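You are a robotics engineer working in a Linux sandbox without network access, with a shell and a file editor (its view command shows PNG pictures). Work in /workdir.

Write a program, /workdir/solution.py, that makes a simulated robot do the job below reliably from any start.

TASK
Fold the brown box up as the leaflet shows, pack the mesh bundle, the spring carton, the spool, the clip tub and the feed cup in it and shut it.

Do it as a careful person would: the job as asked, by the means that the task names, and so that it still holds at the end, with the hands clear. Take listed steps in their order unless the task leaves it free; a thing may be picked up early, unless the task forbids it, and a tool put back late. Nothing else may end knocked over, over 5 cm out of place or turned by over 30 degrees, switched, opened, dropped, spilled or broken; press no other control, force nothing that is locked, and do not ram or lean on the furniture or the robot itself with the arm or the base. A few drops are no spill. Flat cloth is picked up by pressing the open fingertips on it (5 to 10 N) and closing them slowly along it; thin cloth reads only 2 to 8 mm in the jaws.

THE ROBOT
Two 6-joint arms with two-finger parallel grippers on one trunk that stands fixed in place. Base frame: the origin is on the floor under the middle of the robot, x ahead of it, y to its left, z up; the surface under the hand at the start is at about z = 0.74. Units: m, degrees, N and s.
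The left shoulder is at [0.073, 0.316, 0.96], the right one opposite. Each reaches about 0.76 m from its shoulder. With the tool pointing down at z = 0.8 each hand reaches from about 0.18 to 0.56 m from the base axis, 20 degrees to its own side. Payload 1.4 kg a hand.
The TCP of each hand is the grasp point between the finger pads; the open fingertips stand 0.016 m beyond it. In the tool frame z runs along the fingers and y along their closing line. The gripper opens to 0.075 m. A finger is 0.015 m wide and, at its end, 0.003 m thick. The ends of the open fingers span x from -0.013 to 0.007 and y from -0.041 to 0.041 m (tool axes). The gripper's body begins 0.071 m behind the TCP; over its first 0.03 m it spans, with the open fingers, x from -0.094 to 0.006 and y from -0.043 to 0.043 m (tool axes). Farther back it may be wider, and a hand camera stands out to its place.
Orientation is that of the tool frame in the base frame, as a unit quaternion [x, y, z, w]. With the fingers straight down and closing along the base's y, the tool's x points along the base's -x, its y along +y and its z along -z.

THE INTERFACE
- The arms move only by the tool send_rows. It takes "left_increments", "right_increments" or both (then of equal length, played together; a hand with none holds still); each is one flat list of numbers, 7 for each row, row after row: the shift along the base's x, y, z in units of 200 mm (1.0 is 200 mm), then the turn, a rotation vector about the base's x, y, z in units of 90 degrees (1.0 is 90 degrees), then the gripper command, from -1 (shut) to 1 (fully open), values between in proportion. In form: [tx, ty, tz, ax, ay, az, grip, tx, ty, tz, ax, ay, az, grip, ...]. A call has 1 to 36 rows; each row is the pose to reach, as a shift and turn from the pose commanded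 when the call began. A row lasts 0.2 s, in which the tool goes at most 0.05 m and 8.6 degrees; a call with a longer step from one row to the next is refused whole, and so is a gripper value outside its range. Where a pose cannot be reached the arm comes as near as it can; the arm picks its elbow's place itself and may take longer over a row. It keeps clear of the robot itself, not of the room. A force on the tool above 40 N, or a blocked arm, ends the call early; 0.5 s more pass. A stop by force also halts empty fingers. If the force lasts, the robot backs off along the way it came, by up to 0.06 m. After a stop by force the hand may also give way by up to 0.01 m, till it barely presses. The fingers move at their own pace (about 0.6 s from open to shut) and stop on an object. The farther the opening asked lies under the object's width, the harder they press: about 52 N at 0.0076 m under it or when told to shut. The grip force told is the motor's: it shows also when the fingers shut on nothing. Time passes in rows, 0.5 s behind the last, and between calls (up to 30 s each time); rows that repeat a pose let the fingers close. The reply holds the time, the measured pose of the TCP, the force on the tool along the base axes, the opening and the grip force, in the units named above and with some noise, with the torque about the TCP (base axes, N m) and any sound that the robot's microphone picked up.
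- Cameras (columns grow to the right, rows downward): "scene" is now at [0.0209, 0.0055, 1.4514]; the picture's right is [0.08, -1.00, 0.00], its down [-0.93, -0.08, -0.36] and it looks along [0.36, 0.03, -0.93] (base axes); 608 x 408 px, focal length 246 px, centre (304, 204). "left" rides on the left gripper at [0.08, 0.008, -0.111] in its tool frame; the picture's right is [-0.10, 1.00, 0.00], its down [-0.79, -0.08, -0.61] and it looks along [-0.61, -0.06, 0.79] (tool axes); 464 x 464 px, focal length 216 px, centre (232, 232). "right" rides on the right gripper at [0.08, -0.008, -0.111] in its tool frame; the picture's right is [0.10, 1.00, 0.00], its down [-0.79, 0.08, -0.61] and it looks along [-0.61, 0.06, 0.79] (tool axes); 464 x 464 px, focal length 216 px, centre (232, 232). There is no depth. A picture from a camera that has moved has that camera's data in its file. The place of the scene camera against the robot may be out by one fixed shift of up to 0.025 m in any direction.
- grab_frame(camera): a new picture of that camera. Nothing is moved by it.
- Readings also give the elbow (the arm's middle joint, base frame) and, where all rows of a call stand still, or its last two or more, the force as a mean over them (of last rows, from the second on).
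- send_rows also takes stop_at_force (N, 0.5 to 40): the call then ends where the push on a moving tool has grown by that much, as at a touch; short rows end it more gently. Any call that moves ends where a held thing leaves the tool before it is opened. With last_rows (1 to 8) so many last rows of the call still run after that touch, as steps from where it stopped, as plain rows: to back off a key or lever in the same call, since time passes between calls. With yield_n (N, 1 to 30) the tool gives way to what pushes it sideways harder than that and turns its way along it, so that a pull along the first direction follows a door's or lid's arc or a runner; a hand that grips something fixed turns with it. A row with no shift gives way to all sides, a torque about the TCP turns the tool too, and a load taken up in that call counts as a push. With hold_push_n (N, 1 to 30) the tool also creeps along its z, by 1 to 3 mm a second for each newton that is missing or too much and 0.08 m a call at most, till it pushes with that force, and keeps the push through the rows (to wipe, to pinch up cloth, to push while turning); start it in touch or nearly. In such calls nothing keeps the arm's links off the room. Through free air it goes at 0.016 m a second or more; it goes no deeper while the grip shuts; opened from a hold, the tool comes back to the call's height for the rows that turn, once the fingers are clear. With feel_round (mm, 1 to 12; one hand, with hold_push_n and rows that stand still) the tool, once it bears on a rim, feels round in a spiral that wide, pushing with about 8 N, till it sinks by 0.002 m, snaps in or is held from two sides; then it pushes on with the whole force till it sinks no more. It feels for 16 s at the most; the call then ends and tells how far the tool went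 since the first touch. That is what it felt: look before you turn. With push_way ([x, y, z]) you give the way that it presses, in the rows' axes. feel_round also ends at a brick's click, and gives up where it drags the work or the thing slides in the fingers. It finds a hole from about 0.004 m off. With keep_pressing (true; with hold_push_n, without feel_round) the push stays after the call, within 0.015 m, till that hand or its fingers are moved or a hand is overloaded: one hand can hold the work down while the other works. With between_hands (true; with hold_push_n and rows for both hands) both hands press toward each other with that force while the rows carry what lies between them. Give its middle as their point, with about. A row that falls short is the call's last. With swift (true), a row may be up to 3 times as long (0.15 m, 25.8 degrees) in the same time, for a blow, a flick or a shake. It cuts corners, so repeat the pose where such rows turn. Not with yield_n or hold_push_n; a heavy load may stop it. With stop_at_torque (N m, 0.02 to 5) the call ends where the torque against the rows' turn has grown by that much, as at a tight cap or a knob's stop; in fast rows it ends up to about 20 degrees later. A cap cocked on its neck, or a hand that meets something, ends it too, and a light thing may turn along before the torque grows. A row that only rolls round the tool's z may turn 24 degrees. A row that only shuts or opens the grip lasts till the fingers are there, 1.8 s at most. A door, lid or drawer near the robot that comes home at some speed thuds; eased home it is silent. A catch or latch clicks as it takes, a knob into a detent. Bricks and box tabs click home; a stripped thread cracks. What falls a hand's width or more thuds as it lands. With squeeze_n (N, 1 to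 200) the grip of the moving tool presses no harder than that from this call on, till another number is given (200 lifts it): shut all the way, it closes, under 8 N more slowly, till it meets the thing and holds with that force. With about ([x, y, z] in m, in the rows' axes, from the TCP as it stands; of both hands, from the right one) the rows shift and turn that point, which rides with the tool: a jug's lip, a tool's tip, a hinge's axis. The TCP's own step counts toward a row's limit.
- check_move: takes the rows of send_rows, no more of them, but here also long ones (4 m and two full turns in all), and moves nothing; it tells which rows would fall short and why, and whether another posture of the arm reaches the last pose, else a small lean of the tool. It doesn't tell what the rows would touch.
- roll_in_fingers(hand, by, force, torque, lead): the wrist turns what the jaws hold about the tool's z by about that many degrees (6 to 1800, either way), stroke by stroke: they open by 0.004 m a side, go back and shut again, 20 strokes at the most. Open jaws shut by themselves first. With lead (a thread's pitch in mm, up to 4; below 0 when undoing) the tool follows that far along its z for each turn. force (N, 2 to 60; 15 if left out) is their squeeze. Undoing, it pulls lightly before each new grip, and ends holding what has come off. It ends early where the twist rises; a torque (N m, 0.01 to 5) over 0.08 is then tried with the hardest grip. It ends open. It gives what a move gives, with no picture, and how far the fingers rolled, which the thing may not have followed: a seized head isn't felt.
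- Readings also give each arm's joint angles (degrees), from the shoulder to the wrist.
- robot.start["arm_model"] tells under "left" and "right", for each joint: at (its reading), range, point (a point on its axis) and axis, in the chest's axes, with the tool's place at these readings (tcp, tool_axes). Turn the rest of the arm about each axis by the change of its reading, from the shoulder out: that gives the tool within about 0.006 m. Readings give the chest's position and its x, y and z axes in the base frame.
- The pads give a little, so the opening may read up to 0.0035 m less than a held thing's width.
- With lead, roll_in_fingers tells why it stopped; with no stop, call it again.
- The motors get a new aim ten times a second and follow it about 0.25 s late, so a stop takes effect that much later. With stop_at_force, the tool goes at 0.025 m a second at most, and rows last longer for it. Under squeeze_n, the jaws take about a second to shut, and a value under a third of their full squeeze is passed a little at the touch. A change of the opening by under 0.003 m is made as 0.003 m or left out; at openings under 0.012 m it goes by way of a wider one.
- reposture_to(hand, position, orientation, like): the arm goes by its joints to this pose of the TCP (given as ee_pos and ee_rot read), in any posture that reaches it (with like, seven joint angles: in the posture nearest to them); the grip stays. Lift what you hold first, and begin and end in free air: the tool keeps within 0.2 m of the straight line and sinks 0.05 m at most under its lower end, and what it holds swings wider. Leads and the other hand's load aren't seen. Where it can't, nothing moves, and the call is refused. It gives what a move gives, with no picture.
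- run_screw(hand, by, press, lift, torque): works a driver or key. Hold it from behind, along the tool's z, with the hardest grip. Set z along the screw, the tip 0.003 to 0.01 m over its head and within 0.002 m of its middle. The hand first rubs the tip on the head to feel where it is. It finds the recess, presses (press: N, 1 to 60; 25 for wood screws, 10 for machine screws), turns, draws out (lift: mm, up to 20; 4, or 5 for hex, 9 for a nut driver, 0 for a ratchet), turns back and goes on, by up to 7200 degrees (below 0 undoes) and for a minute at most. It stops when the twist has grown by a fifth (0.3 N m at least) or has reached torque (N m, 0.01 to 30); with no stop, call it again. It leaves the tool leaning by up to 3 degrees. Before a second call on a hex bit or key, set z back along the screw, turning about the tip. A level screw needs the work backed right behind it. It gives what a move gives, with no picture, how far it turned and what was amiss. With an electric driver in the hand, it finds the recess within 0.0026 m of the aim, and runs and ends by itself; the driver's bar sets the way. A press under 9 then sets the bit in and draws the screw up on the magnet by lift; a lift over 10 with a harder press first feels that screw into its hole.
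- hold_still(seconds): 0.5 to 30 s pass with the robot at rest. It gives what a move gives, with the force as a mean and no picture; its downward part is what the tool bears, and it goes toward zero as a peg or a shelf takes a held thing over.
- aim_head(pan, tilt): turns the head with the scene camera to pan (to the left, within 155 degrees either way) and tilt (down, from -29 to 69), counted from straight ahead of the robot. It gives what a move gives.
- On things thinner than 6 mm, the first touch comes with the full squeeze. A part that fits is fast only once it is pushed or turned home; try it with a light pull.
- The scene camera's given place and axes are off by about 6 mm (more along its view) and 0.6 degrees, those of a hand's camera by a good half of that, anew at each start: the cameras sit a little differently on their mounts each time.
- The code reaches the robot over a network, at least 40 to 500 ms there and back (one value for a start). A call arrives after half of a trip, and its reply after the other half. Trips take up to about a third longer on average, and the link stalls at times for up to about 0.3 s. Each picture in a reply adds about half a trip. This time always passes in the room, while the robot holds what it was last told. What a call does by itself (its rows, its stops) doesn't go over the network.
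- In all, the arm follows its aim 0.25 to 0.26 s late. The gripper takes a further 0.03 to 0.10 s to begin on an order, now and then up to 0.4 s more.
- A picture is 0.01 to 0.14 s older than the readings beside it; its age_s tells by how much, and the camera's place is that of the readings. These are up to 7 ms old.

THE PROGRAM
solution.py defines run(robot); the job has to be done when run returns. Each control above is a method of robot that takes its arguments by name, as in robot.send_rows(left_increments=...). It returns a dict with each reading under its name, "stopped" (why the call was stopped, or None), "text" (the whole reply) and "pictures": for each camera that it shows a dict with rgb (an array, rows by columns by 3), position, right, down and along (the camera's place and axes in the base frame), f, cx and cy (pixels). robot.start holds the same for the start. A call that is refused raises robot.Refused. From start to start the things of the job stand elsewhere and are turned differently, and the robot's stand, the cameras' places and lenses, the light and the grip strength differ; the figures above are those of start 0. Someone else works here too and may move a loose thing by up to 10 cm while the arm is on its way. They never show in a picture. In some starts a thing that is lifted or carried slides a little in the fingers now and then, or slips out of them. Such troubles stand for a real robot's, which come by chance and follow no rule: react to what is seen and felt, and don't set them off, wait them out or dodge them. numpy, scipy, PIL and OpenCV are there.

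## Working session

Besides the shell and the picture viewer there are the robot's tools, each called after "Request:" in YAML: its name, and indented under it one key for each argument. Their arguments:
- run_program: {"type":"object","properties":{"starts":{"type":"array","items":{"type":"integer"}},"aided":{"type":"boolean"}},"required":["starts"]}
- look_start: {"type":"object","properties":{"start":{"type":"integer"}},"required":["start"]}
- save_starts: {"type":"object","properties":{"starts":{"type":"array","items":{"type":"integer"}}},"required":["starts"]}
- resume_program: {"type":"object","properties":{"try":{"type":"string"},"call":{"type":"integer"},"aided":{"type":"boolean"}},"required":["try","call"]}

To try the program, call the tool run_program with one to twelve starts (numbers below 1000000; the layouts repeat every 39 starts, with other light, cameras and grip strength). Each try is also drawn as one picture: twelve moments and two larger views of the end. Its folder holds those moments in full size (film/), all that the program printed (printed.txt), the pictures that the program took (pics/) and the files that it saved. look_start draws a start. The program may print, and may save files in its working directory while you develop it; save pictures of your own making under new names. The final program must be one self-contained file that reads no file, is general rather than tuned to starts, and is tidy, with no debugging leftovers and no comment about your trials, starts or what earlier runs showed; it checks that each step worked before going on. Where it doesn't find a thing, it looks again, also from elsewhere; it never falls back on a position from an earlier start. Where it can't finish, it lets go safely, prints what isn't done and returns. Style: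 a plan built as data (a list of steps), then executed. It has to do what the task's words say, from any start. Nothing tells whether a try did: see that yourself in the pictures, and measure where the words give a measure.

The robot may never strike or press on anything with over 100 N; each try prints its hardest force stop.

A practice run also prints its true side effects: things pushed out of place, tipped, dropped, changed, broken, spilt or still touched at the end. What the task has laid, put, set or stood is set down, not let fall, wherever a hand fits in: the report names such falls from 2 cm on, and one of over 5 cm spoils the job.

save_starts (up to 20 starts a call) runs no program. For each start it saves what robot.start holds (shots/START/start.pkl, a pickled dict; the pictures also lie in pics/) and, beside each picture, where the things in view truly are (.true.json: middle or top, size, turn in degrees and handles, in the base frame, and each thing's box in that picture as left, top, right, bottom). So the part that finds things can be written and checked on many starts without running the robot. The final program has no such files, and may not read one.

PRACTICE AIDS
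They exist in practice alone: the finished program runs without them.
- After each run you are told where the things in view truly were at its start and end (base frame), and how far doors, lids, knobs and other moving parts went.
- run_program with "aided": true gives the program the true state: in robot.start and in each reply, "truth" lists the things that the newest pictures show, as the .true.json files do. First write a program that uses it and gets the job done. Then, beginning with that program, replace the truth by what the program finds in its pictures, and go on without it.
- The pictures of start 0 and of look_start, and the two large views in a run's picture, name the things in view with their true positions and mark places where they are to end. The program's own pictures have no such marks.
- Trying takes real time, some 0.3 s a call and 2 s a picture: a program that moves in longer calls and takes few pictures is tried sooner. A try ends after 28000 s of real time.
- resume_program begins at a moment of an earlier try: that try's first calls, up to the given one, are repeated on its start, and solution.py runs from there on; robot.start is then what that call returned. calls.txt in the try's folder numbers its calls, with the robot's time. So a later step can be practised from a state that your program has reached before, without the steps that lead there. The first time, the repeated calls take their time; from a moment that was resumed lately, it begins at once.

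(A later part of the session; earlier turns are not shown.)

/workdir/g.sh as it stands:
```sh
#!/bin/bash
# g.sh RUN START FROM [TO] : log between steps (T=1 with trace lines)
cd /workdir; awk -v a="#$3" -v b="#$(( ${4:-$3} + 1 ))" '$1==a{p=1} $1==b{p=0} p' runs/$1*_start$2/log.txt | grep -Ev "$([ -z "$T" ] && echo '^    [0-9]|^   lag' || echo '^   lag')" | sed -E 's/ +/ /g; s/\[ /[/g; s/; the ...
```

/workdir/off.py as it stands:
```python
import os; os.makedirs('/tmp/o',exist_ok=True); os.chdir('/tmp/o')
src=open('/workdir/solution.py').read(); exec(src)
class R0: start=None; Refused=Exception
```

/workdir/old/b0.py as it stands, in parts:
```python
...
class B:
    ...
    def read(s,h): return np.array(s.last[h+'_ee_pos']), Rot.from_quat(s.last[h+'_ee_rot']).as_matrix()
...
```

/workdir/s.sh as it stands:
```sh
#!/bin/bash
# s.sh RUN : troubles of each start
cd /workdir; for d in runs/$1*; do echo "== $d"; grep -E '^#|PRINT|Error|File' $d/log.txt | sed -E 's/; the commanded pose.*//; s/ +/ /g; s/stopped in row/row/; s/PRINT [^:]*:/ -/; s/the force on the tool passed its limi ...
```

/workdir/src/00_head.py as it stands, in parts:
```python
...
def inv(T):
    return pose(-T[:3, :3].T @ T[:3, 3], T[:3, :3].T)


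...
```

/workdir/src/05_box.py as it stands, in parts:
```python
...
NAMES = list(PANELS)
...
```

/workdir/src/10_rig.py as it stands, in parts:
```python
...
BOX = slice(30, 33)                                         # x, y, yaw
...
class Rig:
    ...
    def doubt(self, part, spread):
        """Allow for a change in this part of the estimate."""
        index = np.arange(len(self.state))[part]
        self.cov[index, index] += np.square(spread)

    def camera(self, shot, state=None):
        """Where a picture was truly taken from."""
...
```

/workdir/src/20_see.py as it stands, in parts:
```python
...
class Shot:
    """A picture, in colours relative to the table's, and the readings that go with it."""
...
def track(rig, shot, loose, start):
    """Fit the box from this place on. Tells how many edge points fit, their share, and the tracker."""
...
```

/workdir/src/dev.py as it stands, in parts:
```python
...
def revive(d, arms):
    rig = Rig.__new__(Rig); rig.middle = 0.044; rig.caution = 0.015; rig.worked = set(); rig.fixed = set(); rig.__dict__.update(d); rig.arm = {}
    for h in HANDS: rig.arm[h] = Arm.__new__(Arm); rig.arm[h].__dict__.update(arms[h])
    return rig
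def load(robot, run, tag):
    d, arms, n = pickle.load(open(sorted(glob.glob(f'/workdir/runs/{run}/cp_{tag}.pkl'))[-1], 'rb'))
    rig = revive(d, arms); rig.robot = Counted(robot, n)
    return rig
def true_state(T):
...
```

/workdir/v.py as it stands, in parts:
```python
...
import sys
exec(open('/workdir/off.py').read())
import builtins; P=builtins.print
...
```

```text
truly, at the start (base frame, m): brown box middle [0.378, 0.141, 0.741], turned -178.0 degrees; mesh bundle middle [0.301, 0.398, 0.75], turned -98.0 degrees; brown box inside top [0.379, 0.139, 0.743], turned -178.0 degrees; spring carton middle [0.365, -0.343, 0.753], turned -99.0 degrees; spool middle [0.402, 0.428, 0.752], turned 62.0 degrees; clip tub middle [0.54, 0.387, 0.754], turned -44.0 degrees; feed cup middle [0.518, -0.258, 0.755], turned 28.0 degrees; brown box wall top middle [0.375, 0.274, 0.741], turned to -0.0 degrees (shut 90.0, open 0.0); brown box inner wall middle [0.374, 0.299, 0.741], turned to 0.0 degrees (shut 90.0, open 0.0); brown box front wall middle [0.376, 0.249, 0.741], turned to -0.0 degrees (shut 90.0, open 0.0); brown box right front ear middle [0.263, 0.248, 0.741], turned to -0.0 degrees (shut 90.0, open 0.0); brown box right side middle [0.265, 0.138, 0.741], turned to 0.0 degrees (shut 90.0, open 0.0); brown box left front ear middle [0.488, 0.254, 0.741], turned to -0.0 degrees (shut 90.0, open 0.0); brown box left side middle [0.492, 0.144, 0.741], turned to 0.0 degrees (shut 90.0, open 0.0); brown box lid flap middle [0.387, -0.169, 0.741], turned to 0.0 degrees (shut 90.0, open 0.0); brown box back wall middle [0.381, 0.033, 0.741], turned to -0.0 degrees (shut 90.0, open 0.0)
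truly, at the end (base frame, m): brown box middle [0.336, 0.023, 0.741], turned -177.0 degrees; mesh bundle middle [0.3, -0.018, 0.753], turned -177.0 degrees; brown box inside top [0.336, 0.021, 0.743], turned -177.0 degrees; spring carton middle [0.381, -0.015, 0.756], turned -177.0 degrees; spool middle [0.278, 0.054, 0.755], turned 49.0 degrees; clip tub middle [0.385, 0.06, 0.757], turned -133.0 degrees; feed cup middle [0.334, 0.056, 0.758], turned 44.0 degrees; brown box wall top middle [0.332, 0.106, 0.785], turned to 77.6 degrees (shut 90.0, open 0.0); brown box right front ear middle [0.268, 0.103, 0.763], turned to 89.6 degrees (shut 90.0, open 0.0); brown box front wall middle [0.332, 0.11, 0.763], turned to 89.5 degrees (shut 90.0, open 0.0); brown box inner wall middle [0.332, 0.103, 0.765], turned to 101.3 degrees (shut 90.0, open 0.0); brown box lid flap middle [0.332, 0.099, 0.761], turned to 86.0 degrees (shut 90.0, open 0.0); brown box right back ear middle [0.274, -0.063, 0.763], turned to 91.4 degrees (shut 90.0, open 0.0); brown box back wall middle [0.341, -0.064, 0.763], turned to 88.4 degrees (shut 90.0, open 0.0)
truly, parts that move: brown box wall top turns from 90 (shut) to 0 (open) degrees: -0 at the start, -1.2 to 80.3 on the way, 77.6 at the end; brown box inner wall turns from 90 (shut) to 0 (open) degrees: 0 at the start, 0 to 130.5 on the way, 101.3 at the end; brown box front wall turns from 90 (shut) to 0 (open) degrees: -0 at the start, -0.6 to 90.7 on the way, 89.5 at the end; brown box right front ear turns from 90 (shut) to 0 (open) degrees: -0 at the start, -25.7 to 155 on the way, 89.6 at the end; brown box right side turns from 90 (shut) to 0 (open) degrees: 0 at the start, 0 to 145.6 on the way, 89.5 at the end; brown box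 left front ear turns from 90 (shut) to 0 (open) degrees: -0 at the start, -15.6 to 164.4 on the way, 89.5 at the end; brown box left side turns from 90 (shut) to 0 (open) degrees: 0 at the start, 0 to 141.8 on the way, 89.5 at the end; brown box lid flap turns from 90 (shut) to 0 (open) degrees: 0 at the start, 0 to 128.2 on the way, 86 at the end

start 26: the program ran to its end; ended at 1978 s after 1029 calls; force stops 1, the hardest at 40 N; side effects: none; picture: runs/130_start26/film.png
truly, at the start (base frame, m): brown box middle [0.381, 0.046, 0.741], turned 162.0 degrees; mesh bundle middle [0.524, 0.268, 0.75], turned 20.0 degrees; brown box inside top [0.381, 0.045, 0.743], turned 162.0 degrees; spring carton middle [0.487, -0.35, 0.753], turned 78.0 degrees; spool middle [0.336, 0.267, 0.752], turned -87.0 degrees; clip tub middle [0.463, 0.374, 0.754], turned 75.0 degrees; feed cup middle [0.412, -0.377, 0.755], turned 55.0 degrees; brown box right front ear middle [0.308, 0.186, 0.741], turned to -0.0 degrees (shut 90.0, open 0.0); brown box wall top middle [0.423, 0.173, 0.741], turned to -0.0 degrees (shut 90.0, open 0.0); brown box front wall middle [0.415, 0.149, 0.741], turned to -0.0 degrees (shut 90.0, open 0.0); brown box inner wall middle [0.43, 0.196, 0.741], turned to 0.0 degrees (shut 90.0, open 0.0); brown box right side middle [0.274, 0.081, 0.741], turned to 0.0 degrees (shut 90.0, open 0.0); brown box left front ear middle [0.523, 0.116, 0.741], turned to -0.0 degrees (shut 90.0, open 0.0); brown box left side middle [0.489, 0.011, 0.741], turned to 0.0 degrees (shut 90.0, open 0.0); brown box right back ear middle [0.241, -0.021, 0.741], turned to 0.0 degrees (shut 90.0, open 0.0); brown box back wall middle [0.348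, -0.057, 0.741], turned to -0.0 degrees (shut 90.0, open 0.0)
truly, at the end (base frame, m): brown box middle [0.339, -0.016, 0.741], turned 177.0 degrees; mesh bundle middle [0.297, -0.051, 0.753], turned -3.0 degrees; brown box inside top [0.339, -0.017, 0.743], turned 177.0 degrees; spring carton middle [0.379, -0.06, 0.756], turned -3.0 degrees; spool middle [0.284, 0.021, 0.755], turned -75.0 degrees; clip tub middle [0.393, 0.014, 0.757], turned 57.0 degrees; feed cup middle [0.34, 0.015, 0.758], turned 74.0 degrees; brown box right back ear middle [0.267, -0.095, 0.763], turned to 89.9 degrees (shut 90.0, open 0.0); brown box back wall middle [0.334, -0.103, 0.763], turned to 87.3 degrees (shut 90.0, open 0.0); brown box wall top middle [0.343, 0.068, 0.785], turned to 77.5 degrees (shut 90.0, open 0.0); brown box right front ear middle [0.279, 0.071, 0.763], turned to 89.6 degrees (shut 90.0, open 0.0); brown box left back ear middle [0.402, -0.102, 0.763], turned to 89.9 degrees (shut 90.0, open 0.0); brown box front wall middle [0.343, 0.071, 0.763], turned to 89.5 degrees (shut 90.0, open 0.0); brown box inner wall middle [0.343, 0.064, 0.765], turned to 101.3 degrees (shut 90.0, open 0.0); brown box lid flap middle [0.343, 0.059, 0.761], turned to 84.7 degrees (shut 90.0, open 0.0)
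truly, parts that move: brown box right front ear turns from 90 (shut) to 0 (open) degrees: -0 at the start, -29.4 to 153.8 on the way, 89.6 at the end; brown box wall top turns from 90 (shut) to 0 (open) degrees: -0 at the start, -1.4 to 79.9 on the way, 77.5 at the end; brown box front wall turns from 90 (shut) to 0 (open) degrees: -0 at the start, -0.5 to 90.7 on the way, 89.5 at the end; brown box inner wall turns from 90 (shut) to 0 (open) degrees: 0 at the start, 0 to 131 on the way, 101.3 at the end; brown box right side turns from 90 (shut) to 0 (open) degrees: 0 at the start, 0 to 147.2 on the way, 89.6 at the end; brown box left front ear turns from 90 (shut) to 0 (open) degrees: -0 at the start, -13.5 to 171.7 on the way, 89.5 at the end; brown box left side turns from 90 (shut) to 0 (open) degrees: 0 at the start, 0 to 140.9 on the way, 89.6 at the end; brown box right back ear turns from 90 (shut) to 0 (open) degrees: 0 at the start, -29.4 to 172 on the way, 89.9 at the end

start 27: the program ran to its end; ended at 1796 s after 863 calls; force stops 0; side effects: none; picture: runs/130_start27/film.png
truly, at the start (base frame, m): brown box middle [0.403, 0.093, 0.741], turned 173.0 degrees; mesh bundle middle [0.325, 0.477, 0.75], turned -53.0 degrees; brown box inside top [0.403, 0.091, 0.743], turned 173.0 degrees; spring carton middle [0.251, -0.344, 0.753], turned -103.0 degrees; spool middle [0.273, 0.314, 0.752], turned 141.0 degrees; clip tub middle [0.404, 0.334, 0.754], turned 105.0 degrees; feed cup middle [0.409, -0.277, 0.755], turned -69.0 degrees; brown box right front ear middle [0.304, 0.216, 0.741], turned to -0.0 degrees (shut 90.0, open 0.0); brown box inner wall middle [0.422, 0.249, 0.741], turned to 0.0 degrees (shut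 90.0, open 0.0); brown box wall top middle [0.419, 0.225, 0.741], turned to -0.0 degrees (shut 90.0, open 0.0); brown box front wall middle [0.416, 0.2, 0.741], turned to -0.0 degrees (shut 90.0, open 0.0); brown box right side middle [0.29, 0.106, 0.741], turned to 0.0 degrees (shut 90.0, open 0.0); brown box lid flap middle [0.366, -0.215, 0.741], turned to 0.0 degrees (shut 90.0, open 0.0); brown box left front ear middle [0.528, 0.189, 0.741], turned to -0.0 degrees (shut 90.0, open 0.0); brown box right back ear middle [0.278, -0.001, 0.741], turned to 0.0 degrees (shut 90.0, open 0.0); brown box lid middle [0.378, -0.117, 0.741], turned to 0.0 degrees (shut 90.0, open 0.0)
truly, at the end (base frame, m): brown box middle [0.321, 0.001, 0.741], turned 178.0 degrees; mesh bundle middle [0.278, -0.034, 0.753], turned -2.0 degrees; brown box inside top [0.321, -0.001, 0.743], turned 178.0 degrees; spring carton middle [0.365, -0.039, 0.756], turned 178.0 degrees; spool middle [0.265, 0.037, 0.755], turned 123.0 degrees; clip tub middle [0.373, 0.035, 0.757], turned 88.0 degrees; feed cup middle [0.322, 0.034, 0.758], turned -56.0 degrees; brown box wall top middle [0.324, 0.084, 0.785], turned to 78.0 degrees (shut 90.0, open 0.0); brown box right back ear middle [0.25, -0.08, 0.763], turned to 89.8 degrees (shut 90.0, open 0.0); brown box back wall middle [0.317, -0.087, 0.763], turned to 87.3 degrees (shut 90.0, open 0.0); brown box front wall middle [0.324, 0.087, 0.763], turned to 89.5 degrees (shut 90.0, open 0.0); brown box inner wall middle [0.324, 0.08, 0.765], turned to 100.8 degrees (shut 90.0, open 0.0); brown box lid flap middle [0.324, 0.076, 0.761], turned to 84.6 degrees (shut 90.0, open 0.0); brown box left back ear middle [0.384, -0.085, 0.763], turned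 to 89.8 degrees (shut 90.0, open 0.0)
truly, parts that move: brown box right front ear turns from 90 (shut) to 0 (open) degrees: -0 at the start, -27.9 to 157.2 on the way, 89.6 at the end; brown box inner wall turns from 90 (shut) to 0 (open) degrees: 0 at the start, 0 to 130.6 on the way, 100.8 at the end; brown box wall top turns from 90 (shut) to 0 (open) degrees: -0 at the start, -2.1 to 80.5 on the way, 78 at the end; brown box front wall turns from 90 (shut) to 0 (open) degrees: -0 at the start, -0.7 to 90.7 on the way, 89.5 at the end; brown box right side turns from 90 (shut) to 0 (open) degrees: 0 at the start, 0 to 146.6 on the way, 89.6 at the end; brown box lid flap turns from 90 (shut) to 0 (open) degrees: 0 at the start, 0 to 112 on the way, 84.6 at the end; brown box left front ear turns from 90 (shut) to 0 (open) degrees: -0 at the start, -15.6 to 165.3 on the way, 89.5 at the end; brown box right back ear turns from 90 (shut) to 0 (open) degrees: 0 at the start, -27.9 to 168 on the way, 89.8 at the end

start 28: the program ran to its end; ended at 1757 s after 865 calls; force stops 1, the hardest at 40 N; side effects: none; picture: runs/130_start28/film.png
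truly, at the start (base frame, m): brown box middle [0.392, -0.004, 0.741], turned -169.0 degrees; mesh bundle middle [0.265, 0.246, 0.75], turned 71.0 degrees; brown box inside top [0.392, -0.006, 0.743], turned -169.0 degrees; spring carton middle [0.348, -0.561, 0.753], turned -50.0 degrees; spool middle [0.411, 0.269, 0.752], turned 139.0 degrees; clip tub middle [0.576, 0.28, 0.754], turned 125.0 degrees; feed cup middle [0.442, -0.534, 0.755], turned -104.0 degrees; brown box front wall middle [0.371, 0.102, 0.741], turned to -0.0 degrees (shut 90.0, open 0.0); brown box wall top middle [0.366, 0.127, 0.741], turned to -0.0 degrees (shut 90.0, open 0.0); brown box right front ear middle [0.259, 0.082, 0.741], turned to -0.0 degrees (shut 90.0, open 0.0); brown box inner wall middle [0.361, 0.151, 0.741], turned to 0.0 degrees (shut 90.0, open 0.0); brown box right side middle [0.281, -0.026, 0.741], turned to 0.0 degrees (shut 90.0, open 0.0); brown box left front ear middle [0.481, 0.127, 0.741], turned to -0.0 degrees (shut 90.0, open 0.0); brown box left side middle [0.503, 0.019, 0.741], turned to 0.0 degrees (shut 90.0, open 0.0); brown box back wall middle [0.414, -0.11, 0.741], turned to -0.0 degrees (shut 90.0, open 0.0); brown box right back ear middle [0.303, -0.132, 0.741], turned to 0.0 degrees (shut 90.0, open 0.0)
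truly, at the end (base frame, m): brown box middle [0.341, -0.026, 0.741], turned -179.0 degrees; mesh bundle middle [0.301, -0.064, 0.753], turned 1.0 degrees; brown box inside top [0.341, -0.028, 0.743], turned -179.0 degrees; spring carton middle [0.382, -0.064, 0.756], turned 1.0 degrees; spool middle [0.286, 0.006, 0.755], turned 125.0 degrees; clip tub middle [0.392, 0.008, 0.757], turned 21.0 degrees; feed cup middle [0.341, 0.007, 0.758], turned -76.0 degrees; brown box right back ear middle [0.275, -0.109, 0.763], turned to 92.8 degrees (shut 90.0, open 0.0); brown box back wall middle [0.343, -0.113, 0.763], turned to 89.4 degrees (shut 90.0, open 0.0); brown box wall top middle [0.339, 0.057, 0.785], turned to 77.5 degrees (shut 90.0, open 0.0); brown box right front ear middle [0.275, 0.056, 0.763], turned to 89.6 degrees (shut 90.0, open 0.0); brown box left back ear middle [0.41, -0.107, 0.763], turned to 92.8 degrees (shut 90.0, open 0.0); brown box front wall middle [0.339, 0.061, 0.763], turned to 89.5 degrees (shut 90.0, open 0.0); brown box inner wall middle [0.339, 0.054, 0.765], turned to 101.3 degrees (shut 90.0, open 0.0)
truly, parts that move: brown box front wall turns from 90 (shut) to 0 (open) degrees: -0 at the start, -0.6 to 90.7 on the way, 89.5 at the end; brown box wall top turns from 90 (shut) to 0 (open) degrees: -0 at the start, -1.2 to 79.8 on the way, 77.5 at the end; brown box right front ear turns from 90 (shut) to 0 (open) degrees: -0 at the start, -23.7 to 156 on the way, 89.6 at the end; brown box inner wall turns from 90 (shut) to 0 (open) degrees: 0 at the start, 0 to 130.2 on the way, 101.3 at the end; brown box right side turns from 90 (shut) to 0 (open) degrees: 0 at the start, 0 to 144.9 on the way, 89.5 at the end; brown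 box left front ear turns from 90 (shut) to 0 (open) degrees: -0 at the start, -16.3 to 167.9 on the way, 89.5 at the end; brown box left side turns from 90 (shut) to 0 (open) degrees: 0 at the start, 0 to 142.1 on the way, 89.5 at the end; brown box back wall turns from 90 (shut) to 0 (open) degrees: -0 at the start, -0.2 to 89.4 on the way, 89.4 at the end

start 29: the program ran to its end; ended at 981 s after 447 calls; force stops 0; side effects: none; picture: runs/130_start29/film.png
truly, at the start (base frame, m): brown box middle [0.486, 0.134, 0.741], turned 157.0 degrees; mesh bundle middle [0.631, 0.478, 0.75], turned 2.0 degrees; brown box inside top [0.486, 0.132, 0.743], turned 157.0 degrees; spring carton middle [0.403, -0.292, 0.753], turned -8.0 degrees; spool middle [0.603, 0.378, 0.752], turned 106.0 degrees; clip tub middle [0.469, 0.429, 0.754], turned 85.0 degrees; feed cup middle [0.491, -0.26, 0.755], turned -17.0 degrees; brown box lid flap middle [0.366, -0.152, 0.741], turned to 0.0 degrees (shut 90.0, open 0.0); brown box lid middle [0.404, -0.061, 0.741], turned to 0.0 degrees (shut 90.0, open 0.0); brown box left lid wing middle [0.498, -0.104, 0.741], turned to 0.0 degrees (shut 90.0, open 0.0); brown box right lid wing middle [0.308, -0.023, 0.741], turned to 0.0 degrees (shut 90.0, open 0.0); brown box right front ear middle [0.425, 0.279, 0.741], turned to -0.0 degrees (shut 90.0, open 0.0)
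truly, at the end (base frame, m): brown box middle [0.429, 0.137, 0.741], turned 176.0 degrees; mesh bundle middle [0.378, 0.424, 0.75], turned 3.0 degrees; brown box inside top [0.429, 0.135, 0.743], turned 176.0 degrees; spring carton middle [0.422, -0.371, 0.753], turned 2.0 degrees; spool middle [0.43, 0.499, 0.752], turned 105.0 degrees; clip tub middle [0.469, 0.429, 0.754], turned 85.0 degrees; feed cup middle [0.507, -0.345, 0.755], turned -18.0 degrees; brown box right front ear middle [0.325, 0.256, 0.742], turned to 0.0 degrees (shut 90.0, open 0.0); brown box lid flap middle [0.405, -0.172, 0.742], turned to 0.3 degrees (shut 90.0, open 0.0); brown box inner wall middle [0.441, 0.294, 0.742], turned to -0.0 degrees (shut 90.0, open 0.0); brown box wall top middle [0.439, 0.27, 0.742], turned to -0.0 degrees (shut 90.0, open 0.0); brown box right side middle [0.316, 0.146, 0.742], turned to 0.2 degrees (shut 90.0, open 0.0); brown box front wall middle [0.437, 0.245, 0.742], turned to 0.2 degrees (shut 90.0, open 0.0); brown box right lid wing middle [0.309, -0.069, 0.742], turned to 0.2 degrees (shut 90.0, open 0.0)
truly, parts that move: brown box lid flap turns from 90 (shut) to 0 (open) degrees: 0 at the start, 0 to 0.3 on the way, 0.3 at the end; brown box lid turns from 90 (shut) to 0 (open) degrees: 0 at the start, 0 to 0 on the way, -0 at the end; brown box left lid wing turns from 90 (shut) to 0 (open) degrees: 0 at the start, 0 to 0.2 on the way, 0.2 at the end; brown box right lid wing turns from 90 (shut) to 0 (open) degrees: 0 at the start, 0 to 0.2 on the way, 0.2 at the end; brown box right front ear turns from 90 (shut) to 0 (open) degrees: -0 at the start, -0 to -0 on the way, 0 at the end; brown box right side turns from 90 (shut) to 0 (open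) degrees: 0 at the start, 0 to 0.2 on the way, 0.2 at the end; brown box front wall turns from 90 (shut) to 0 (open) degrees: -0 at the start, -0 to 0.3 on the way, 0.2 at the end; brown box wall top turns from 90 (shut) to 0 (open) degrees: -0 at the start, -0 to -0 on the way, -0 at the end

start 30: the program ran to its end; ended at 2116 s after 1019 calls; force stops 3, the hardest at 40 N; side effects: none; picture: runs/130_start30/film.png
truly, at the start (base frame, m): brown box middle [0.418, 0.144, 0.741], turned 173.0 degrees; mesh bundle middle [0.472, 0.41, 0.75], turned -94.0 degrees; brown box inside top [0.418, 0.143, 0.743], turned 173.0 degrees; spring carton middle [0.386, -0.254, 0.753], turned 133.0 degrees; spool middle [0.563, 0.346, 0.752], turned -60.0 degrees; clip tub middle [0.32, 0.338, 0.754], turned 167.0 degrees; feed cup middle [0.369, -0.374, 0.755], turned -128.0 degrees; brown box right lid wing middle [0.288, -0.055, 0.741], turned to 0.0 degrees (shut 90.0, open 0.0); brown box right back ear middle [0.292, 0.052, 0.741], turned to 0.0 degrees (shut 90.0, open 0.0); brown box lid middle [0.391, -0.065, 0.741], turned to 0.0 degrees (shut 90.0, open 0.0); brown box back wall middle [0.404, 0.037, 0.741], turned to -0.0 degrees (shut 90.0, open 0.0); brown box lid flap middle [0.378, -0.163, 0.741], turned to 0.0 degrees (shut 90.0, open 0.0); brown box right front ear middle [0.321, 0.268, 0.741], turned to -0.0 degrees (shut 90.0, open 0.0); brown box right side middle [0.306, 0.159, 0.741], turned to 0.0 degrees (shut 90.0, open 0.0); brown box wall top middle [0.436, 0.276, 0.741], turned to -0.0 degrees (shut 90.0, open 0.0); brown box front wall middle [0.432, 0.252, 0.741], turned to -0.0 degrees (shut 90.0, open 0.0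)
truly, at the end (base frame, m): brown box middle [0.341, 0.02, 0.741], turned 179.0 degrees; mesh bundle middle [0.301, -0.017, 0.753], turned 179.0 degrees; brown box inside top [0.341, 0.018, 0.743], turned 179.0 degrees; spring carton middle [0.382, -0.023, 0.756], turned 178.0 degrees; spool middle [0.287, 0.056, 0.755], turned -10.0 degrees; clip tub middle [0.392, 0.053, 0.757], turned 151.0 degrees; feed cup middle [0.34, 0.053, 0.758], turned -114.0 degrees; brown box wall top middle [0.343, 0.103, 0.785], turned to 78.2 degrees (shut 90.0, open 0.0); brown box right front ear middle [0.278, 0.104, 0.763], turned to 89.6 degrees (shut 90.0, open 0.0); brown box front wall middle [0.343, 0.106, 0.763], turned to 89.5 degrees (shut 90.0, open 0.0); brown box inner wall middle [0.343, 0.099, 0.765], turned to 100.6 degrees (shut 90.0, open 0.0); brown box lid flap middle [0.343, 0.095, 0.761], turned to 85.7 degrees (shut 90.0, open 0.0); brown box right back ear middle [0.272, -0.062, 0.763], turned to 91.0 degrees (shut 90.0, open 0.0); brown box back wall middle [0.339, -0.068, 0.763], turned to 88.2 degrees (shut 90.0, open 0.0)
truly, parts that move: brown box right lid wing turns from 90 (shut) to 0 (open) degrees: 0 at the start, 0 to 166.2 on the way, 90.4 at the end; brown box right back ear turns from 90 (shut) to 0 (open) degrees: 0 at the start, -27.9 to 172 on the way, 91 at the end; brown box lid turns from 90 (shut) to 0 (open) degrees: 0 at the start, -1.5 to 94.2 on the way, 94.1 at the end; brown box back wall turns from 90 (shut) to 0 (open) degrees: -0 at the start, -0.2 to 88.4 on the way, 88.2 at the end; brown box lid flap turns from 90 (shut) to 0 (open) degrees: 0 at the start, 0 to 124.9 on the way, 85.7 at the end; brown box right front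 ear turns from 90 (shut) to 0 (open) degrees: -0 at the start, -27.9 to 154.8 on the way, 89.6 at the end; brown box right side turns from 90 (shut) to 0 (open) degrees: 0 at the start, 0 to 146.6 on the way, 89.5 at the end; brown box wall top turns from 90 (shut) to 0 (open) degrees: -0 at the start, -1.1 to 80.7 on the way, 78.2 at the end

start 32: the program ran to its end; ended at 2311 s after 1113 calls; force stops 0; side effects: none; picture: runs/130_start32/film.png
truly, at the start (base frame, m): brown box middle [0.41, 0.109, 0.741], turned 160.0 degrees; mesh bundle middle [0.436, 0.439, 0.75], turned -134.0 degrees; brown box inside top [0.409, 0.107, 0.743], turned 160.0 degrees; spring carton middle [0.316, -0.32, 0.753], turned 161.0 degrees; spool middle [0.284, 0.338, 0.752], turned -36.0 degrees; clip tub middle [0.446, 0.323, 0.754], turned -14.0 degrees; feed cup middle [0.555, -0.258, 0.755], turned 57.0 degrees; brown box right front ear middle [0.342, 0.251, 0.741], turned to -0.0 degrees (shut 90.0, open 0.0); brown box wall top middle [0.456, 0.234, 0.741], turned to -0.0 degrees (shut 90.0, open 0.0); brown box inner wall middle [0.464, 0.257, 0.741], turned to 0.0 degrees (shut 90.0, open 0.0); brown box front wall middle [0.447, 0.211, 0.741], turned to -0.0 degrees (shut 90.0, open 0.0); brown box right side middle [0.304, 0.148, 0.741], turned to 0.0 degrees (shut 90.0, open 0.0); brown box right lid wing middle [0.239, -0.057, 0.741], turned to 0.0 degrees (shut 90.0, open 0.0); brown box lid middle [0.338, -0.09, 0.741], turned to 0.0 degrees (shut 90.0, open 0.0); brown box right back ear middle [0.267, 0.046, 0.741], turned to 0.0 degrees (shut 90.0, open 0.0); brown box back wall middle [0.373, 0.007, 0.741], turned to -0.0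 degrees (shut 90.0, open 0.0)
truly, at the end (base frame, m): brown box middle [0.34, 0.01, 0.741], turned 177.0 degrees; mesh bundle middle [0.301, -0.025, 0.753], turned 177.0 degrees; brown box inside top [0.339, 0.008, 0.743], turned 177.0 degrees; spring carton middle [0.379, -0.031, 0.756], turned 177.0 degrees; spool middle [0.288, 0.048, 0.755], turned -66.0 degrees; clip tub middle [0.393, 0.042, 0.757], turned -31.0 degrees; feed cup middle [0.343, 0.043, 0.758], turned 144.0 degrees; brown box wall top middle [0.343, 0.093, 0.785], turned to 76.9 degrees (shut 90.0, open 0.0); brown box right front ear middle [0.279, 0.096, 0.763], turned to 89.6 degrees (shut 90.0, open 0.0); brown box front wall middle [0.343, 0.096, 0.763], turned to 89.5 degrees (shut 90.0, open 0.0); brown box inner wall middle [0.343, 0.089, 0.765], turned to 101.9 degrees (shut 90.0, open 0.0); brown box right back ear middle [0.269, -0.07, 0.763], turned to 90.1 degrees (shut 90.0, open 0.0); brown box lid flap middle [0.343, 0.085, 0.761], turned to 84.9 degrees (shut 90.0, open 0.0); brown box back wall middle [0.336, -0.078, 0.763], turned to 87.5 degrees (shut 90.0, open 0.0); brown box left back ear middle [0.403, -0.076, 0.763], turned to 90.1 degrees (shut 90.0, open 0.0)
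truly, parts that move: brown box right front ear turns from 90 (shut) to 0 (open) degrees: -0 at the start, -22.9 to 151.4 on the way, 89.6 at the end; brown box wall top turns from 90 (shut) to 0 (open) degrees: -0 at the start, -1 to 79.6 on the way, 76.9 at the end; brown box inner wall turns from 90 (shut) to 0 (open) degrees: 0 at the start, 0 to 129.8 on the way, 101.9 at the end; brown box front wall turns from 90 (shut) to 0 (open) degrees: -0 at the start, -0.7 to 92.1 on the way, 89.5 at the end; brown box right side turns from 90 (shut) to 0 (open) degrees: 0 at the start, 0 to 144.6 on the way, 89.6 at the end; brown box right lid wing turns from 90 (shut) to 0 (open) degrees: 0 at the start, 0 to 163.8 on the way, 87.5 at the end; brown box lid turns from 90 (shut) to 0 (open) degrees: 0 at the start, -1.5 to 95 on the way, 94.8 at the end; brown box right back ear turns from 90 (shut) to 0 (open) degrees: 0 at the start, -22.9 to 172 on the way, 90.1 at the end

start 33: the program ran to its end; ended at 2194 s after 1049 calls; force stops 1, the hardest at 40 N; side effects: none; picture: runs/130_start33/film.png
truly, at the start (base frame, m): brown box middle [0.382, -0.125, 0.741], turned -15.0 degrees; mesh bundle middle [0.455, 0.331, 0.75], turned 64.0 degrees; brown box inside top [0.382, -0.124, 0.743], turned -15.0 degrees; spring carton middle [0.445, -0.358, 0.753], turned -177.0 degrees; spool middle [0.575, 0.271, 0.752], turned -147.0 degrees; clip tub middle [0.262, 0.285, 0.754], turned 30.0 degrees; feed cup middle [0.572, -0.391, 0.755], turned -131.0 degrees; brown box left side middle [0.273, -0.095, 0.741], turned to 0.0 degrees (shut 90.0, open 0.0); brown box left front ear middle [0.243, -0.202, 0.741], turned to -0.0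 degrees (shut 90.0, open 0.0); brown box front wall middle [0.353, -0.23, 0.741], turned to -0.0 degrees (shut 90.0, open 0.0); brown box wall top middle [0.346, -0.254, 0.741], turned to -0.0 degrees (shut 90.0, open 0.0); brown box left lid wing middle [0.339, 0.109, 0.741], turned to 0.0 degrees (shut 90.0, open 0.0); brown box left back ear middle [0.302, 0.008, 0.741], turned to 0.0 degrees (shut 90.0, open 0.0); brown box back wall middle [0.411, -0.021, 0.741], turned to -0.0 degrees (shut 90.0, open 0.0); brown box inner wall middle [0.34, -0.277, 0.741], turned to 0.0 degrees (shut 90.0, open 0.0); brown box right side middle [0.491, -0.155, 0.741], turned to 0.0 degrees (shut 90.0, open 0.0)
truly, at the end (base frame, m): brown box middle [0.344, -0.018, 0.741], turned -5.0 degrees; mesh bundle middle [0.302, -0.046, 0.753], turned -6.0 degrees; brown box inside top [0.344, -0.016, 0.743], turned -5.0 degrees; spring carton middle [0.381, -0.056, 0.756], turned 175.0 degrees; spool middle [0.294, 0.024, 0.755], turned 101.0 degrees; clip tub middle [0.399, 0.017, 0.757], turned 55.0 degrees; feed cup middle [0.347, 0.02, 0.758], turned -33.0 degrees; brown box wall top middle [0.336, -0.101, 0.785], turned to 78.0 degrees (shut 90.0, open 0.0); brown box front wall middle [0.336, -0.105, 0.763], turned to 89.5 degrees (shut 90.0, open 0.0); brown box inner wall middle [0.336, -0.097, 0.765], turned to 100.9 degrees (shut 90.0, open 0.0); brown box left back ear middle [0.285, 0.071, 0.763], turned to 90.7 degrees (shut 90.0, open 0.0); brown box back wall middle [0.352, 0.069, 0.763], turned to 87.9 degrees (shut 90.0, open 0.0)
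truly, parts that move: brown box left side turns from 90 (shut) to 0 (open) degrees: 0 at the start, 0 to 145.2 on the way, 89.5 at the end; brown box left front ear turns from 90 (shut) to 0 (open) degrees: -0 at the start, -24.3 to 153.4 on the way, 89.6 at the end; brown box front wall turns from 90 (shut) to 0 (open) degrees: -0 at the start, -0.7 to 90.7 on the way, 89.5 at the end; brown box wall top turns from 90 (shut) to 0 (open) degrees: -0 at the start, -1.3 to 80.7 on the way, 78 at the end; brown box left lid wing turns from 90 (shut) to 0 (open) degrees: 0 at the start, 0 to 164.4 on the way, 87.5 at the end; brown box left back ear turns from 90 (shut) to 0 (open) degrees: 0 at the start, -24.3 to 171.7 on the way, 90.7 at the end; brown box back wall turns from 90 (shut) to 0 (open) degrees: -0 at the start, -0.7 to 87.9 on the way, 87.9 at the end; brown box inner wall turns from 90 (shut) to 0 (open) degrees: 0 at the start, 0 to 129.8 on the way, 100.9 at the end

start 34: the program ran to its end; ended at 1019 s after 515 calls; force stops 2, the hardest at 40 N; side effects: none; picture: runs/130_start34/film.png
truly, at the start (base frame, m): brown box middle [0.497, 0.038, 0.741], turned -173.0 degrees; mesh bundle middle [0.436, 0.337, 0.75], turned 29.0 degrees; brown box inside top [0.497, 0.036, 0.743], turned -173.0 degrees; spring carton middle [0.37, -0.309, 0.753], turned -167.0 degrees; spool middle [0.746, 0.282, 0.752], turned 96.0 degrees; clip tub middle [0.671, 0.368, 0.754], turned 124.0 degrees; feed cup middle [0.344, -0.145, 0.755], turned -30.0 degrees; brown box right back ear middle [0.398, -0.083, 0.741], turned to 0.0 degrees (shut 90.0, open 0.0); brown box right side middle [0.384, 0.024, 0.741], turned to 0.0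 degrees (shut 90.0, open 0.0); brown box right front ear middle [0.371, 0.134, 0.741], turned to -0.0 degrees (shut 90.0, open 0.0); brown box inner wall middle [0.478, 0.194, 0.741], turned to 0.0 degrees (shut 90.0, open 0.0); brown box wall top middle [0.481, 0.17, 0.741], turned to -0.0 degrees (shut 90.0, open 0.0); brown box front wall middle [0.484, 0.145, 0.741], turned to -0.0 degrees (shut 90.0, open 0.0); brown box right lid wing middle [0.42, -0.187, 0.741], turned to 0.0 degrees (shut 90.0, open 0.0); brown box back wall middle [0.51, -0.07, 0.741], turned to -0.0 degrees (shut 90.0, open 0.0); brown box lid middle [0.522, -0.172, 0.741], turned to 0.0 degrees (shut 90.0, open 0.0)
truly, at the end (base frame, m): brown box middle [0.42, 0.103, 0.741], turned -175.0 degrees; mesh bundle middle [0.374, 0.399, 0.75], turned -1.0 degrees; brown box inside top [0.42, 0.101, 0.743], turned -175.0 degrees; spring carton middle [0.407, -0.385, 0.753], turned 179.0 degrees; spool middle [0.478, 0.386, 0.752], turned 96.0 degrees; clip tub middle [0.451, 0.455, 0.754], turned 124.0 degrees; feed cup middle [0.495, -0.385, 0.755], turned -60.0 degrees; brown box right front ear middle [0.335, 0.184, 0.773], turned to 80.3 degrees (shut 90.0, open 0.0); brown box inner wall middle [0.408, 0.247, 0.761], turned to 67.1 degrees (shut 90.0, open 0.0); brown box wall top middle [0.409, 0.236, 0.742], turned to 1.1 degrees (shut 90.0, open 0.0); brown box front wall middle [0.411, 0.211, 0.741], turned to -0.0 degrees (shut 90.0, open 0.0); brown box right side middle [0.319, 0.094, 0.761], turned to 63.4 degrees (shut 90.0, open 0.0); brown box left front ear middle [0.482, 0.195, 0.768], turned to 83.2 degrees (shut 90.0, open 0.0); brown box right lid wing middle [0.334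, -0.119, 0.742], turned to 0.3 degrees (shut 90.0, open 0.0); brown box lid flap middle [0.445, -0.206, 0.742], turned to 0.3 degrees (shut 90.0, open 0.0)
truly, parts that move: brown box right back ear turns from 90 (shut) to 0 (open) degrees: 0 at the start, 0 to 0.4 on the way, 0.3 at the end; brown box right side turns from 90 (shut) to 0 (open) degrees: 0 at the start, 0 to 116.3 on the way, 63.4 at the end; brown box right front ear turns from 90 (shut) to 0 (open) degrees: -0 at the start, -0.5 to 147.1 on the way, 80.3 at the end; brown box inner wall turns from 90 (shut) to 0 (open) degrees: 0 at the start, 0 to 130.4 on the way, 67.1 at the end; brown box wall top turns from 90 (shut) to 0 (open) degrees: -0 at the start, -1.1 to 5.1 on the way, 1.1 at the end; brown box front wall turns from 90 (shut) to 0 (open) degrees: -0 at the start, -0.6 to 2.7 on the way, -0 at the end; brown box right lid wing turns from 90 (shut) to 0 (open) degrees: 0 at the start, 0 to 0.4 on the way, 0.3 at the end; brown box back wall turns from 90 (shut) to 0 (open) degrees: -0 at the start, -0.3 to 0.9 on the way, 0.1 at the end
```

```bash
cd /workdir; ./s.sh 130
```

```text
== runs/130_start23
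#22 fold the far lid wing @555 t998
  - row 4 (right hand):  40 N 
  - row 7 (right hand): the arm was blocked (hand on something outside)
  - row 1 (right hand): the arm was blocked (hand on something outside)
#28 pack the mesh bundle @907 t1725
  - the mesh bundle slipped out
#31 pack the spool @971 t1859
  - the spool slipped out
#end @1047 t1995 pics 122
== runs/130_start24
#end @1028 t2047 pics 123
== runs/130_start25
#end @912 t1705 pics 111
== runs/130_start26
#9 square the blank @84 t154
  - row 4 (right hand):  40 N 
#end @1029 t1978 pics 121
== runs/130_start27
#end @863 t1795 pics 107
== runs/130_start28
#end @865 t1757 pics 103
== runs/130_start29
#9 square the blank @101 t218
  - the box does not follow
  - the box does not follow
  - the box does not follow
  - the box does not follow
  - the box does not follow
  - the box does not follow
  - square the blank; start the inner wall's crease; fold the far side up; fold the near side up; square the b
#end @447 t980 pics 68
== runs/130_start30
#31 pack the spool @916 t1913
  - the spool is not in the fingers
  - the spool slipped out
  - the spool slipped out
#end @1019 t2116 pics 121
== runs/130_start32
#end @1113 t2310 pics 128
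== runs/130_start33
#28 pack the mesh bundle @921 t1923
  - the mesh bundle is not in the fingers
#end @1049 t2194 pics 122
== runs/130_start34
#17 straighten the near side @414 t813
  - the near side stands at 66 degrees
  - the near side stands at 64 degrees
  - the near side stands at 66 degrees
  - the near side stands at 66 degrees
  - the near side stands at 66 degrees
  - the near side stands at 65 degrees
  - straighten the near side; raise the front wall; roll the inner wall over and lock its tabs; square the box
#end @515 t1019 pics 76
== runs/130_start8
#9 square the blank @89 t170
  - row 4 (right hand):  40 N 
#end @932 t1842 pics 110
01:11
```

```bash
cd /workdir; ./g.sh 130 29 3 3 | head -3; T=1 ./g.sh 130 29 9 | head -48 | cut -c1-110; ./g.sh 130 34 11 17 | head -42 | cut -c1-110
```

```text
#3 survey the table @31 t74
 table 314 28 [709 0 -220 264] 417
 33 s clip t q1.08 [492 409] e[23 -20]
#9 square the blank @101 t218
 102 r [45.7 509.5 316.4] [13.6 577.3 316.4] g 75.0 0 0 F [-2 -1 3]
 103 r [5.6 202.4 63.2] [-8.8 275.8 57.3] g 75.0 0 5 F [-1 0 3]
 104 r 152 0.99 (501 111 155) e[15 -23 -2.4]
 105 l [8.8 -78.5 55.6] [-4.8 -5.5 59.9] g 74.4 0 -3 F [4 1 1]
 106 r [0.6 239.6 10.2] g 0.0 44 4 F [0 -1 1]
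 106 l [1.5 -42.6 10.4] g 0.0 44 -3 F [-1 -1 2]
 107 H15 r [1.3 240.9 0.8] g 0.0 45 4 F [0 -1 15]
 107 H14 l [2.7 -42 2.8] g 0.0 43 -3 F [0 -1 15]
 108 H13 r [-0.7 242.1 0.9] g 0.0 44 5 F [5 1 14]
 108 H15 l [6.6 -41.5 2.6] g 0.0 43 -3 F [-7 -2 11]
 109 H12 r [-1.1 242.5 0.6] g 0.0 44 6 F [8 2 13]
 109 H15 l [10.2 -40.8 2.3] g 0.0 43 -3 F [-8 -3 9]
 110 B479,132,159.9 H14 r [-7 246.7 0.5] g 0.0 44 5 F [6 1 13]
 110 H14 l [35.5 -31 1.8] g 0.0 43 -3 F [-10 -4 11]
 111 B475,132,160.7 H15 r [-9.1 248 0.4] g 0.0 45 5 F [6 0 13]
 111 H14 l [51.1 -26.4 2 ] g 0.0 43 -3 F [-10 -3 10]
 112 B470,132,162.9 H14 r [-15.1 249.2 0.9] g 0.0 44 5 F [8 3 13]
 112 H15 l [64.7 -20.1 1.8] g 0.0 43 -4 F [-8 -3 11]
 113 B465,133,165.1 H13 r [-20.6 248 0.8] g 0.0 45 5 F [8 4 13]
 113 H15 l [78.9 -14.6 2 ] g 0.0 43 -3 F [-8 -3 10]
 114 B463,134,166.0 H14 r [-21.6 247.6 0.9] g 0.0 45 5 F [4 0 12]
 114 H12 l [92.1 -8.7 2 ] g 0.0 44 -4 F [-8 -5 11]
 115 H15 r [-21.4 247.5 0.8] g 0.0 44 5 F [4 0 12]
 115 H12 l [92.3 -8.3 1.8] g 0.0 44 -4 F [-7 -5 12]
 116 H13 r [-21.4 247.5 0.8] g 0.0 44 5 F [5 3 12]
 116 H13 l [91.3 -8.3 2.6] g 0.0 44 -4 F [-5 -5 12]
 117 H10 r [5.2 239 0.1] g 0.0 44 5 F [3 1 12]
 117 H12 l [-9.1 -38.5 3.1] g 0.0 43 -4 F [-3 0 10]
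 118 r [4 240 59.6] g 0.0 45 6 F [1 0 -2]
 118 l [-5.2 -39.5 60.9] g 0.0 43 -4 F [0 0 -2]
 119 l [180.3 -247.1 311.3] g 0.0 43 0 F [0 2 -3]
 120 r [177.8 481.3 315.1] g 0.0 44 0 F [-3 -1 3]
 121 s 296 0.97 (459 124 164) e[-4 -10 -1.7]
 122 r [5.7 201.9 65.5] [-3.4 276.1 59.7] g 75.0 0 4 F [-1 0 2]
 123 r 165 0.98 (475 112 164) e[12 -22 -2.1]
 124 l [4.8 -77.8 58.7] [-3.7 -3.4 63.3] g 75.0 0 -4 F [-2 0 1]
 125 r [-0.8 242.9 11.9] g 0.0 43 4 F [0 1 1]
 125 l [0.4 -40.4 12.3] g 0.0 45 -3 F [-2 -1 2]
 126 H15 r [-1 243.6 0.4] g 0.0 43 4 F [2 1 15]
 126 H15 l [1.1 -41.1 3.3] g 0.0 44 -3 F [-1 -1 15]
 127 H13 r [-0 242.1 0.5] g 0.0 43 4 F [3 4 15]
 127 H16 l [4.9 -41.3 2.6] g 0.0 44 -3 F [-6 -1 12]
 128 H13 r [-1.2 243.9 0.5] g 0.0 43 4 F [5 2 13]
 128 H13 l [6 -41.1 3 ] g 0.0 45 -4 F [-7 -2 11]
 129 H13 r [-1.8 243.4 0.5] g 0.0 43 5 F [5 4 13]
 129 H14 l [19 -39.4 1.9] g 0.0 45 -3 F [-8 -3 11]
 130 B460,134,166.8 H15 r [-2.1 243.7 0.6] g 0.0 42 5 F [6 3 12]
#11 fold the far side up @179 t356
 181 l 104 0.89 (412 114 182) e[-5 9 0.9]
 195 l 99 0.88 (415 114 182) e[-4 8 0.8] LS=12/14
 209 l 100 0.93 (413 114 182) e[-4 8 0.9] LS=22/23
 ! 220 ['row 2 (left hand): 40 N ', [2, 0]] 
 225 l 92 0.96 (412 114 182) e[-5 9 0.7] LS=34/34
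 ! 229 ['row 6 (left hand): 40 N ', [1, 1]] 
 235 l 93 0.96 (408 115 182) e[-5 9 0.7] LS=35/34
 249 l 87 0.96 (413 114 181) e[-4 8 1.0] LS=50/49
 ! 256 ['row 23 (left hand): the arm was blocked (hand on something outside)', [3, 0]] 
 262 l 62 0.9 (409 112 181) e[0 8 -0.7] LS=78/74
 273 l 89 0.83 (412 111 181) e[1 8 -0.2] LS=84/77
#12 fold the near side up @273 t556
 275 l 96 0.86 (406 108 182) e[-5 5 1.1]
 289 l 100 0.93 (404 108 182) e[-7 6 1.1] RS=25/20
 303 l 100 0.93 (406 109 183) e[-8 7 0.9] RS=32/24
 ! 310 ['row 22 (left hand): LEFT', [1, 1]] 
 317 l 113 0.74 (405 109 184) e[-26 5 0.7] RS=93/63
#13 square the blank @317 t654
#14 turn the front ears in @317 t654
 324 l 69 0.95 (426 116 184) e[-5 12 0.5] LFE=1/-1
 340 l 72 0.89 (427 115 185) e[-4 11 0.7] LFE=85/84
 342 l 125 0.93 (424 114 184) e[-7 10 0.5] RS=91/63 RFE=-3/-0
 358 l 76 0.74 (424 115 184) e[-8 10 0.4] RFE=74/78
 360 l 70 0.77 (423 115 184) e[-9 10 0.2] RFE=73/78
 376 l 62 0.7 (425 114 184) e[-6 9 0.5] RS=84/50 RFE=78/81
#15 crease the inner wall @377 t741
 382 l 157 0.64 (419 114 185) e[-12 10 1.0] IW=26/24 RFE=87/81
 399 l 153 0.89 (424 113 184) e[-7 8 0.7] IW=68/68
#16 straighten the far side @400 t786
 403 l 93 0.89 (427 113 184) e[-4 8 0.7] LS=68/67
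 414 l 82 0.95 (428 113 184) e[-4 8 0.7] LS=78/78
#17 straighten the near side @414 t813
 416 l 111 0.92 (425 111 184) e[-8 6 1.1] RS=53/50
 427 l 108 0.9 (422 111 185) e[-8 6 1.1] RS=66/63
 PRINT straighten the near side: the near side stands at 66 degrees
 431 s 327 0.98 (422 111 185) e[-8 6 0.9] RS=69/63
 433 l 105 0.9 (422 110 185) e[-8 6 1.1] RS=66/63
 444 l 109 0.9 (420 110 185) e[-7 6 1.1] RS=64/62
 PRINT straighten the near side: the near side stands at 64 degrees
 448 s 340 0.91 (420 111 185) e[-7 7 1.1]
 450 l 105 0.9 (420 110 185) e[-8 6 1.1] RS=65/62 RFE=84/80
```

```bash
cd /workdir; cat v.py | head -40; cat > /tmp/a.py <<'E'
import builtins
exec(open('/workdir/off.py').read()); P=builtins.print
for f in ('130_start34/ob_0317','124_start31/ob_0387','130_start34/ob_0342'):
    d,arms,cam,pic,loose,start,truth=pickle.load(open(f'/workdir/runs/{f}.pkl','rb')); rig=revive(d,arms); sh=Shot(rig,cam,pic)
    P(f,loose,rig.state[BOX]*[1000,1000,57.3], true_state(truth)[0]*[1000,1000,57.3])
    def show(tag,r):
        t=r[2]; B=rig.camera(sh)@inv(t.camera); P('  ',tag,r[0],round(r[1],2),np.round(B[:2,3]*1000),[round(np.degrees(t.folds[NAMES.index(n)-1])) for n in ('left side','right side')])
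    show('0',track(rig,sh,loose,rig.state[BOX]))
    rig.doubt(BOX,[.012,.012,.03])
    for s in (.007,.014,.021,.028,-.014): show(s,track(rig,sh,loose,rig.state[BOX]+[s,0,0]))
E
python3 /tmp/a.py; ./v.py 130_start34 2 1.4 317 342
```

```text
#!/usr/bin/env python3
"""v.py RUN cols scale n... : redo fits of dumped pictures and draw them"""
import sys
exec(open('/workdir/off.py').read())
import builtins; P=builtins.print
def redo(f):
    d,arms,name,pic,loose,start,truth=pickle.load(open(f,'rb')); rig=revive(d,arms); rig.__dict__.setdefault('reply',{h+'_grip_width':rig.grip[h] for h in HANDS}); sh=Shot(rig,name,pic)
    ok=_fit(rig,sh,loose,start); return rig,sh,pic,loose,truth,ok
def draw(f,sc):
    rig,sh,pic,loose,truth,ok=redo(f); t=rig.tracker; _,ang=true_state(truth)
    im=cv2.resize(pic['rgb'][...,::-1],None,fx=sc,fy=sc,interpolation=cv2.INTER_CUBIC)
    cv2.drawContours(im,cv2.findContours(cv2.resize(sh.own,None,fx=sc,fy=sc).astype('u1'),cv2.RETR_LIST,cv2.CHAIN_APPROX_SIMPLE)[0],-1,(255,255,255),1)
    if hasattr(t,'last'):
        panel,pix,bare,fits,free,near=t.last
        for p,b,g,fr,n in zip(pix,bare,fits,free,near):
            cv2.circle(im,tuple(np.round((p+.5)*sc-.5).astype(int)),1,(0,255,0) if g else (255,255,0) if n and not b else (255,0,255) if not b else (0,0,255) if fr else (255,0,0),-1)
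    if sh.name!='scene': im=im[::-1,::-1].copy()
    txt=f"{f[-8:-4]} {ok} {rig.quality} "+' '.join(f"{short(n)}={np.degrees(t.folds[NAMES.index(n)-1]):.0f}/{ang.get(n,-99):.0f}" for n,_,_ in loose)
    cv2.putText(im,txt.replace('np.int64','').replace('np.float64',''),(3,14),0,0.45,(0,255,255),1); return im
if __name__=='__main__':
    run=sorted(glob.glob(f'/workdir/runs/{sys.argv[1]}*'))[-1]; cols=int(sys.argv[2]); sc=float(sys.argv[3])
    ims=[draw(f'{run}/ob_{int(n):04d}.pkl',sc) for n in sys.argv[4:]]
    H=max(i.shape[0] for i in ims);W=max(i.shape[1] for i in ims)
    o=np.zeros((H*(-(-len(ims)//cols)),W*min(cols,len(ims)),3),np.uint8)
    for k,i in enumerate(ims): o[H*(k//cols):H*(k//cols)+i.shape[0],W*(k%cols):W*(k%cols)+i.shape[1]]=i
    cv2.imwrite('/workdir/pics/m.png',o)
130_start34/ob_0317 (('right side', 0, 100),) [406.4 109.4 182.6] [ 431.4  104.  -176.2]
   0 113 0.74 [405. 109.] [79, 93]
   0.007 110 0.95 [426. 109.] [79, 65]
   0.014 110 0.95 [425. 109.] [79, 65]
   0.021 110 0.95 [425. 109.] [79, 65]
   0.028 110 0.95 [426. 109.] [79, 65]
   -0.014 117 0.76 [406.  95.] [79, 93]
124_start31/ob_0387 (('left side', 0, 100),) [ 404.3 -123.     2.9] [ 429.8 -130.8    0.5]
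   0 81 0.67 [ 409. -122.] [90, 81]
   0.007 106 0.95 [ 421. -128.] [75, 81]
   0.014 106 0.95 [ 421. -128.] [74, 81]
   0.021 106 0.95 [ 421. -128.] [75, 81]
   0.028 106 0.95 [ 421. -128.] [75, 81]
   -0.014 8 0.18 [ 405. -113.] [31, 82]
130_start34/ob_0342 (('right front ear', -10, 110),) [427.5 114.9 184.5] [ 431.3  104.3 -176.2]
   0 125 0.93 [425. 114.] [69, 91]
   0.007 126 0.93 [425. 113.] [69, 91]
   0.014 127 0.94 [425. 114.] [70, 91]
   0.021 125 0.93 [425. 114.] [69, 91]
   0.028 125 0.93 [425. 113.] [70, 91]
   -0.014 125 0.93 [425. 113.] [69, 91]
```

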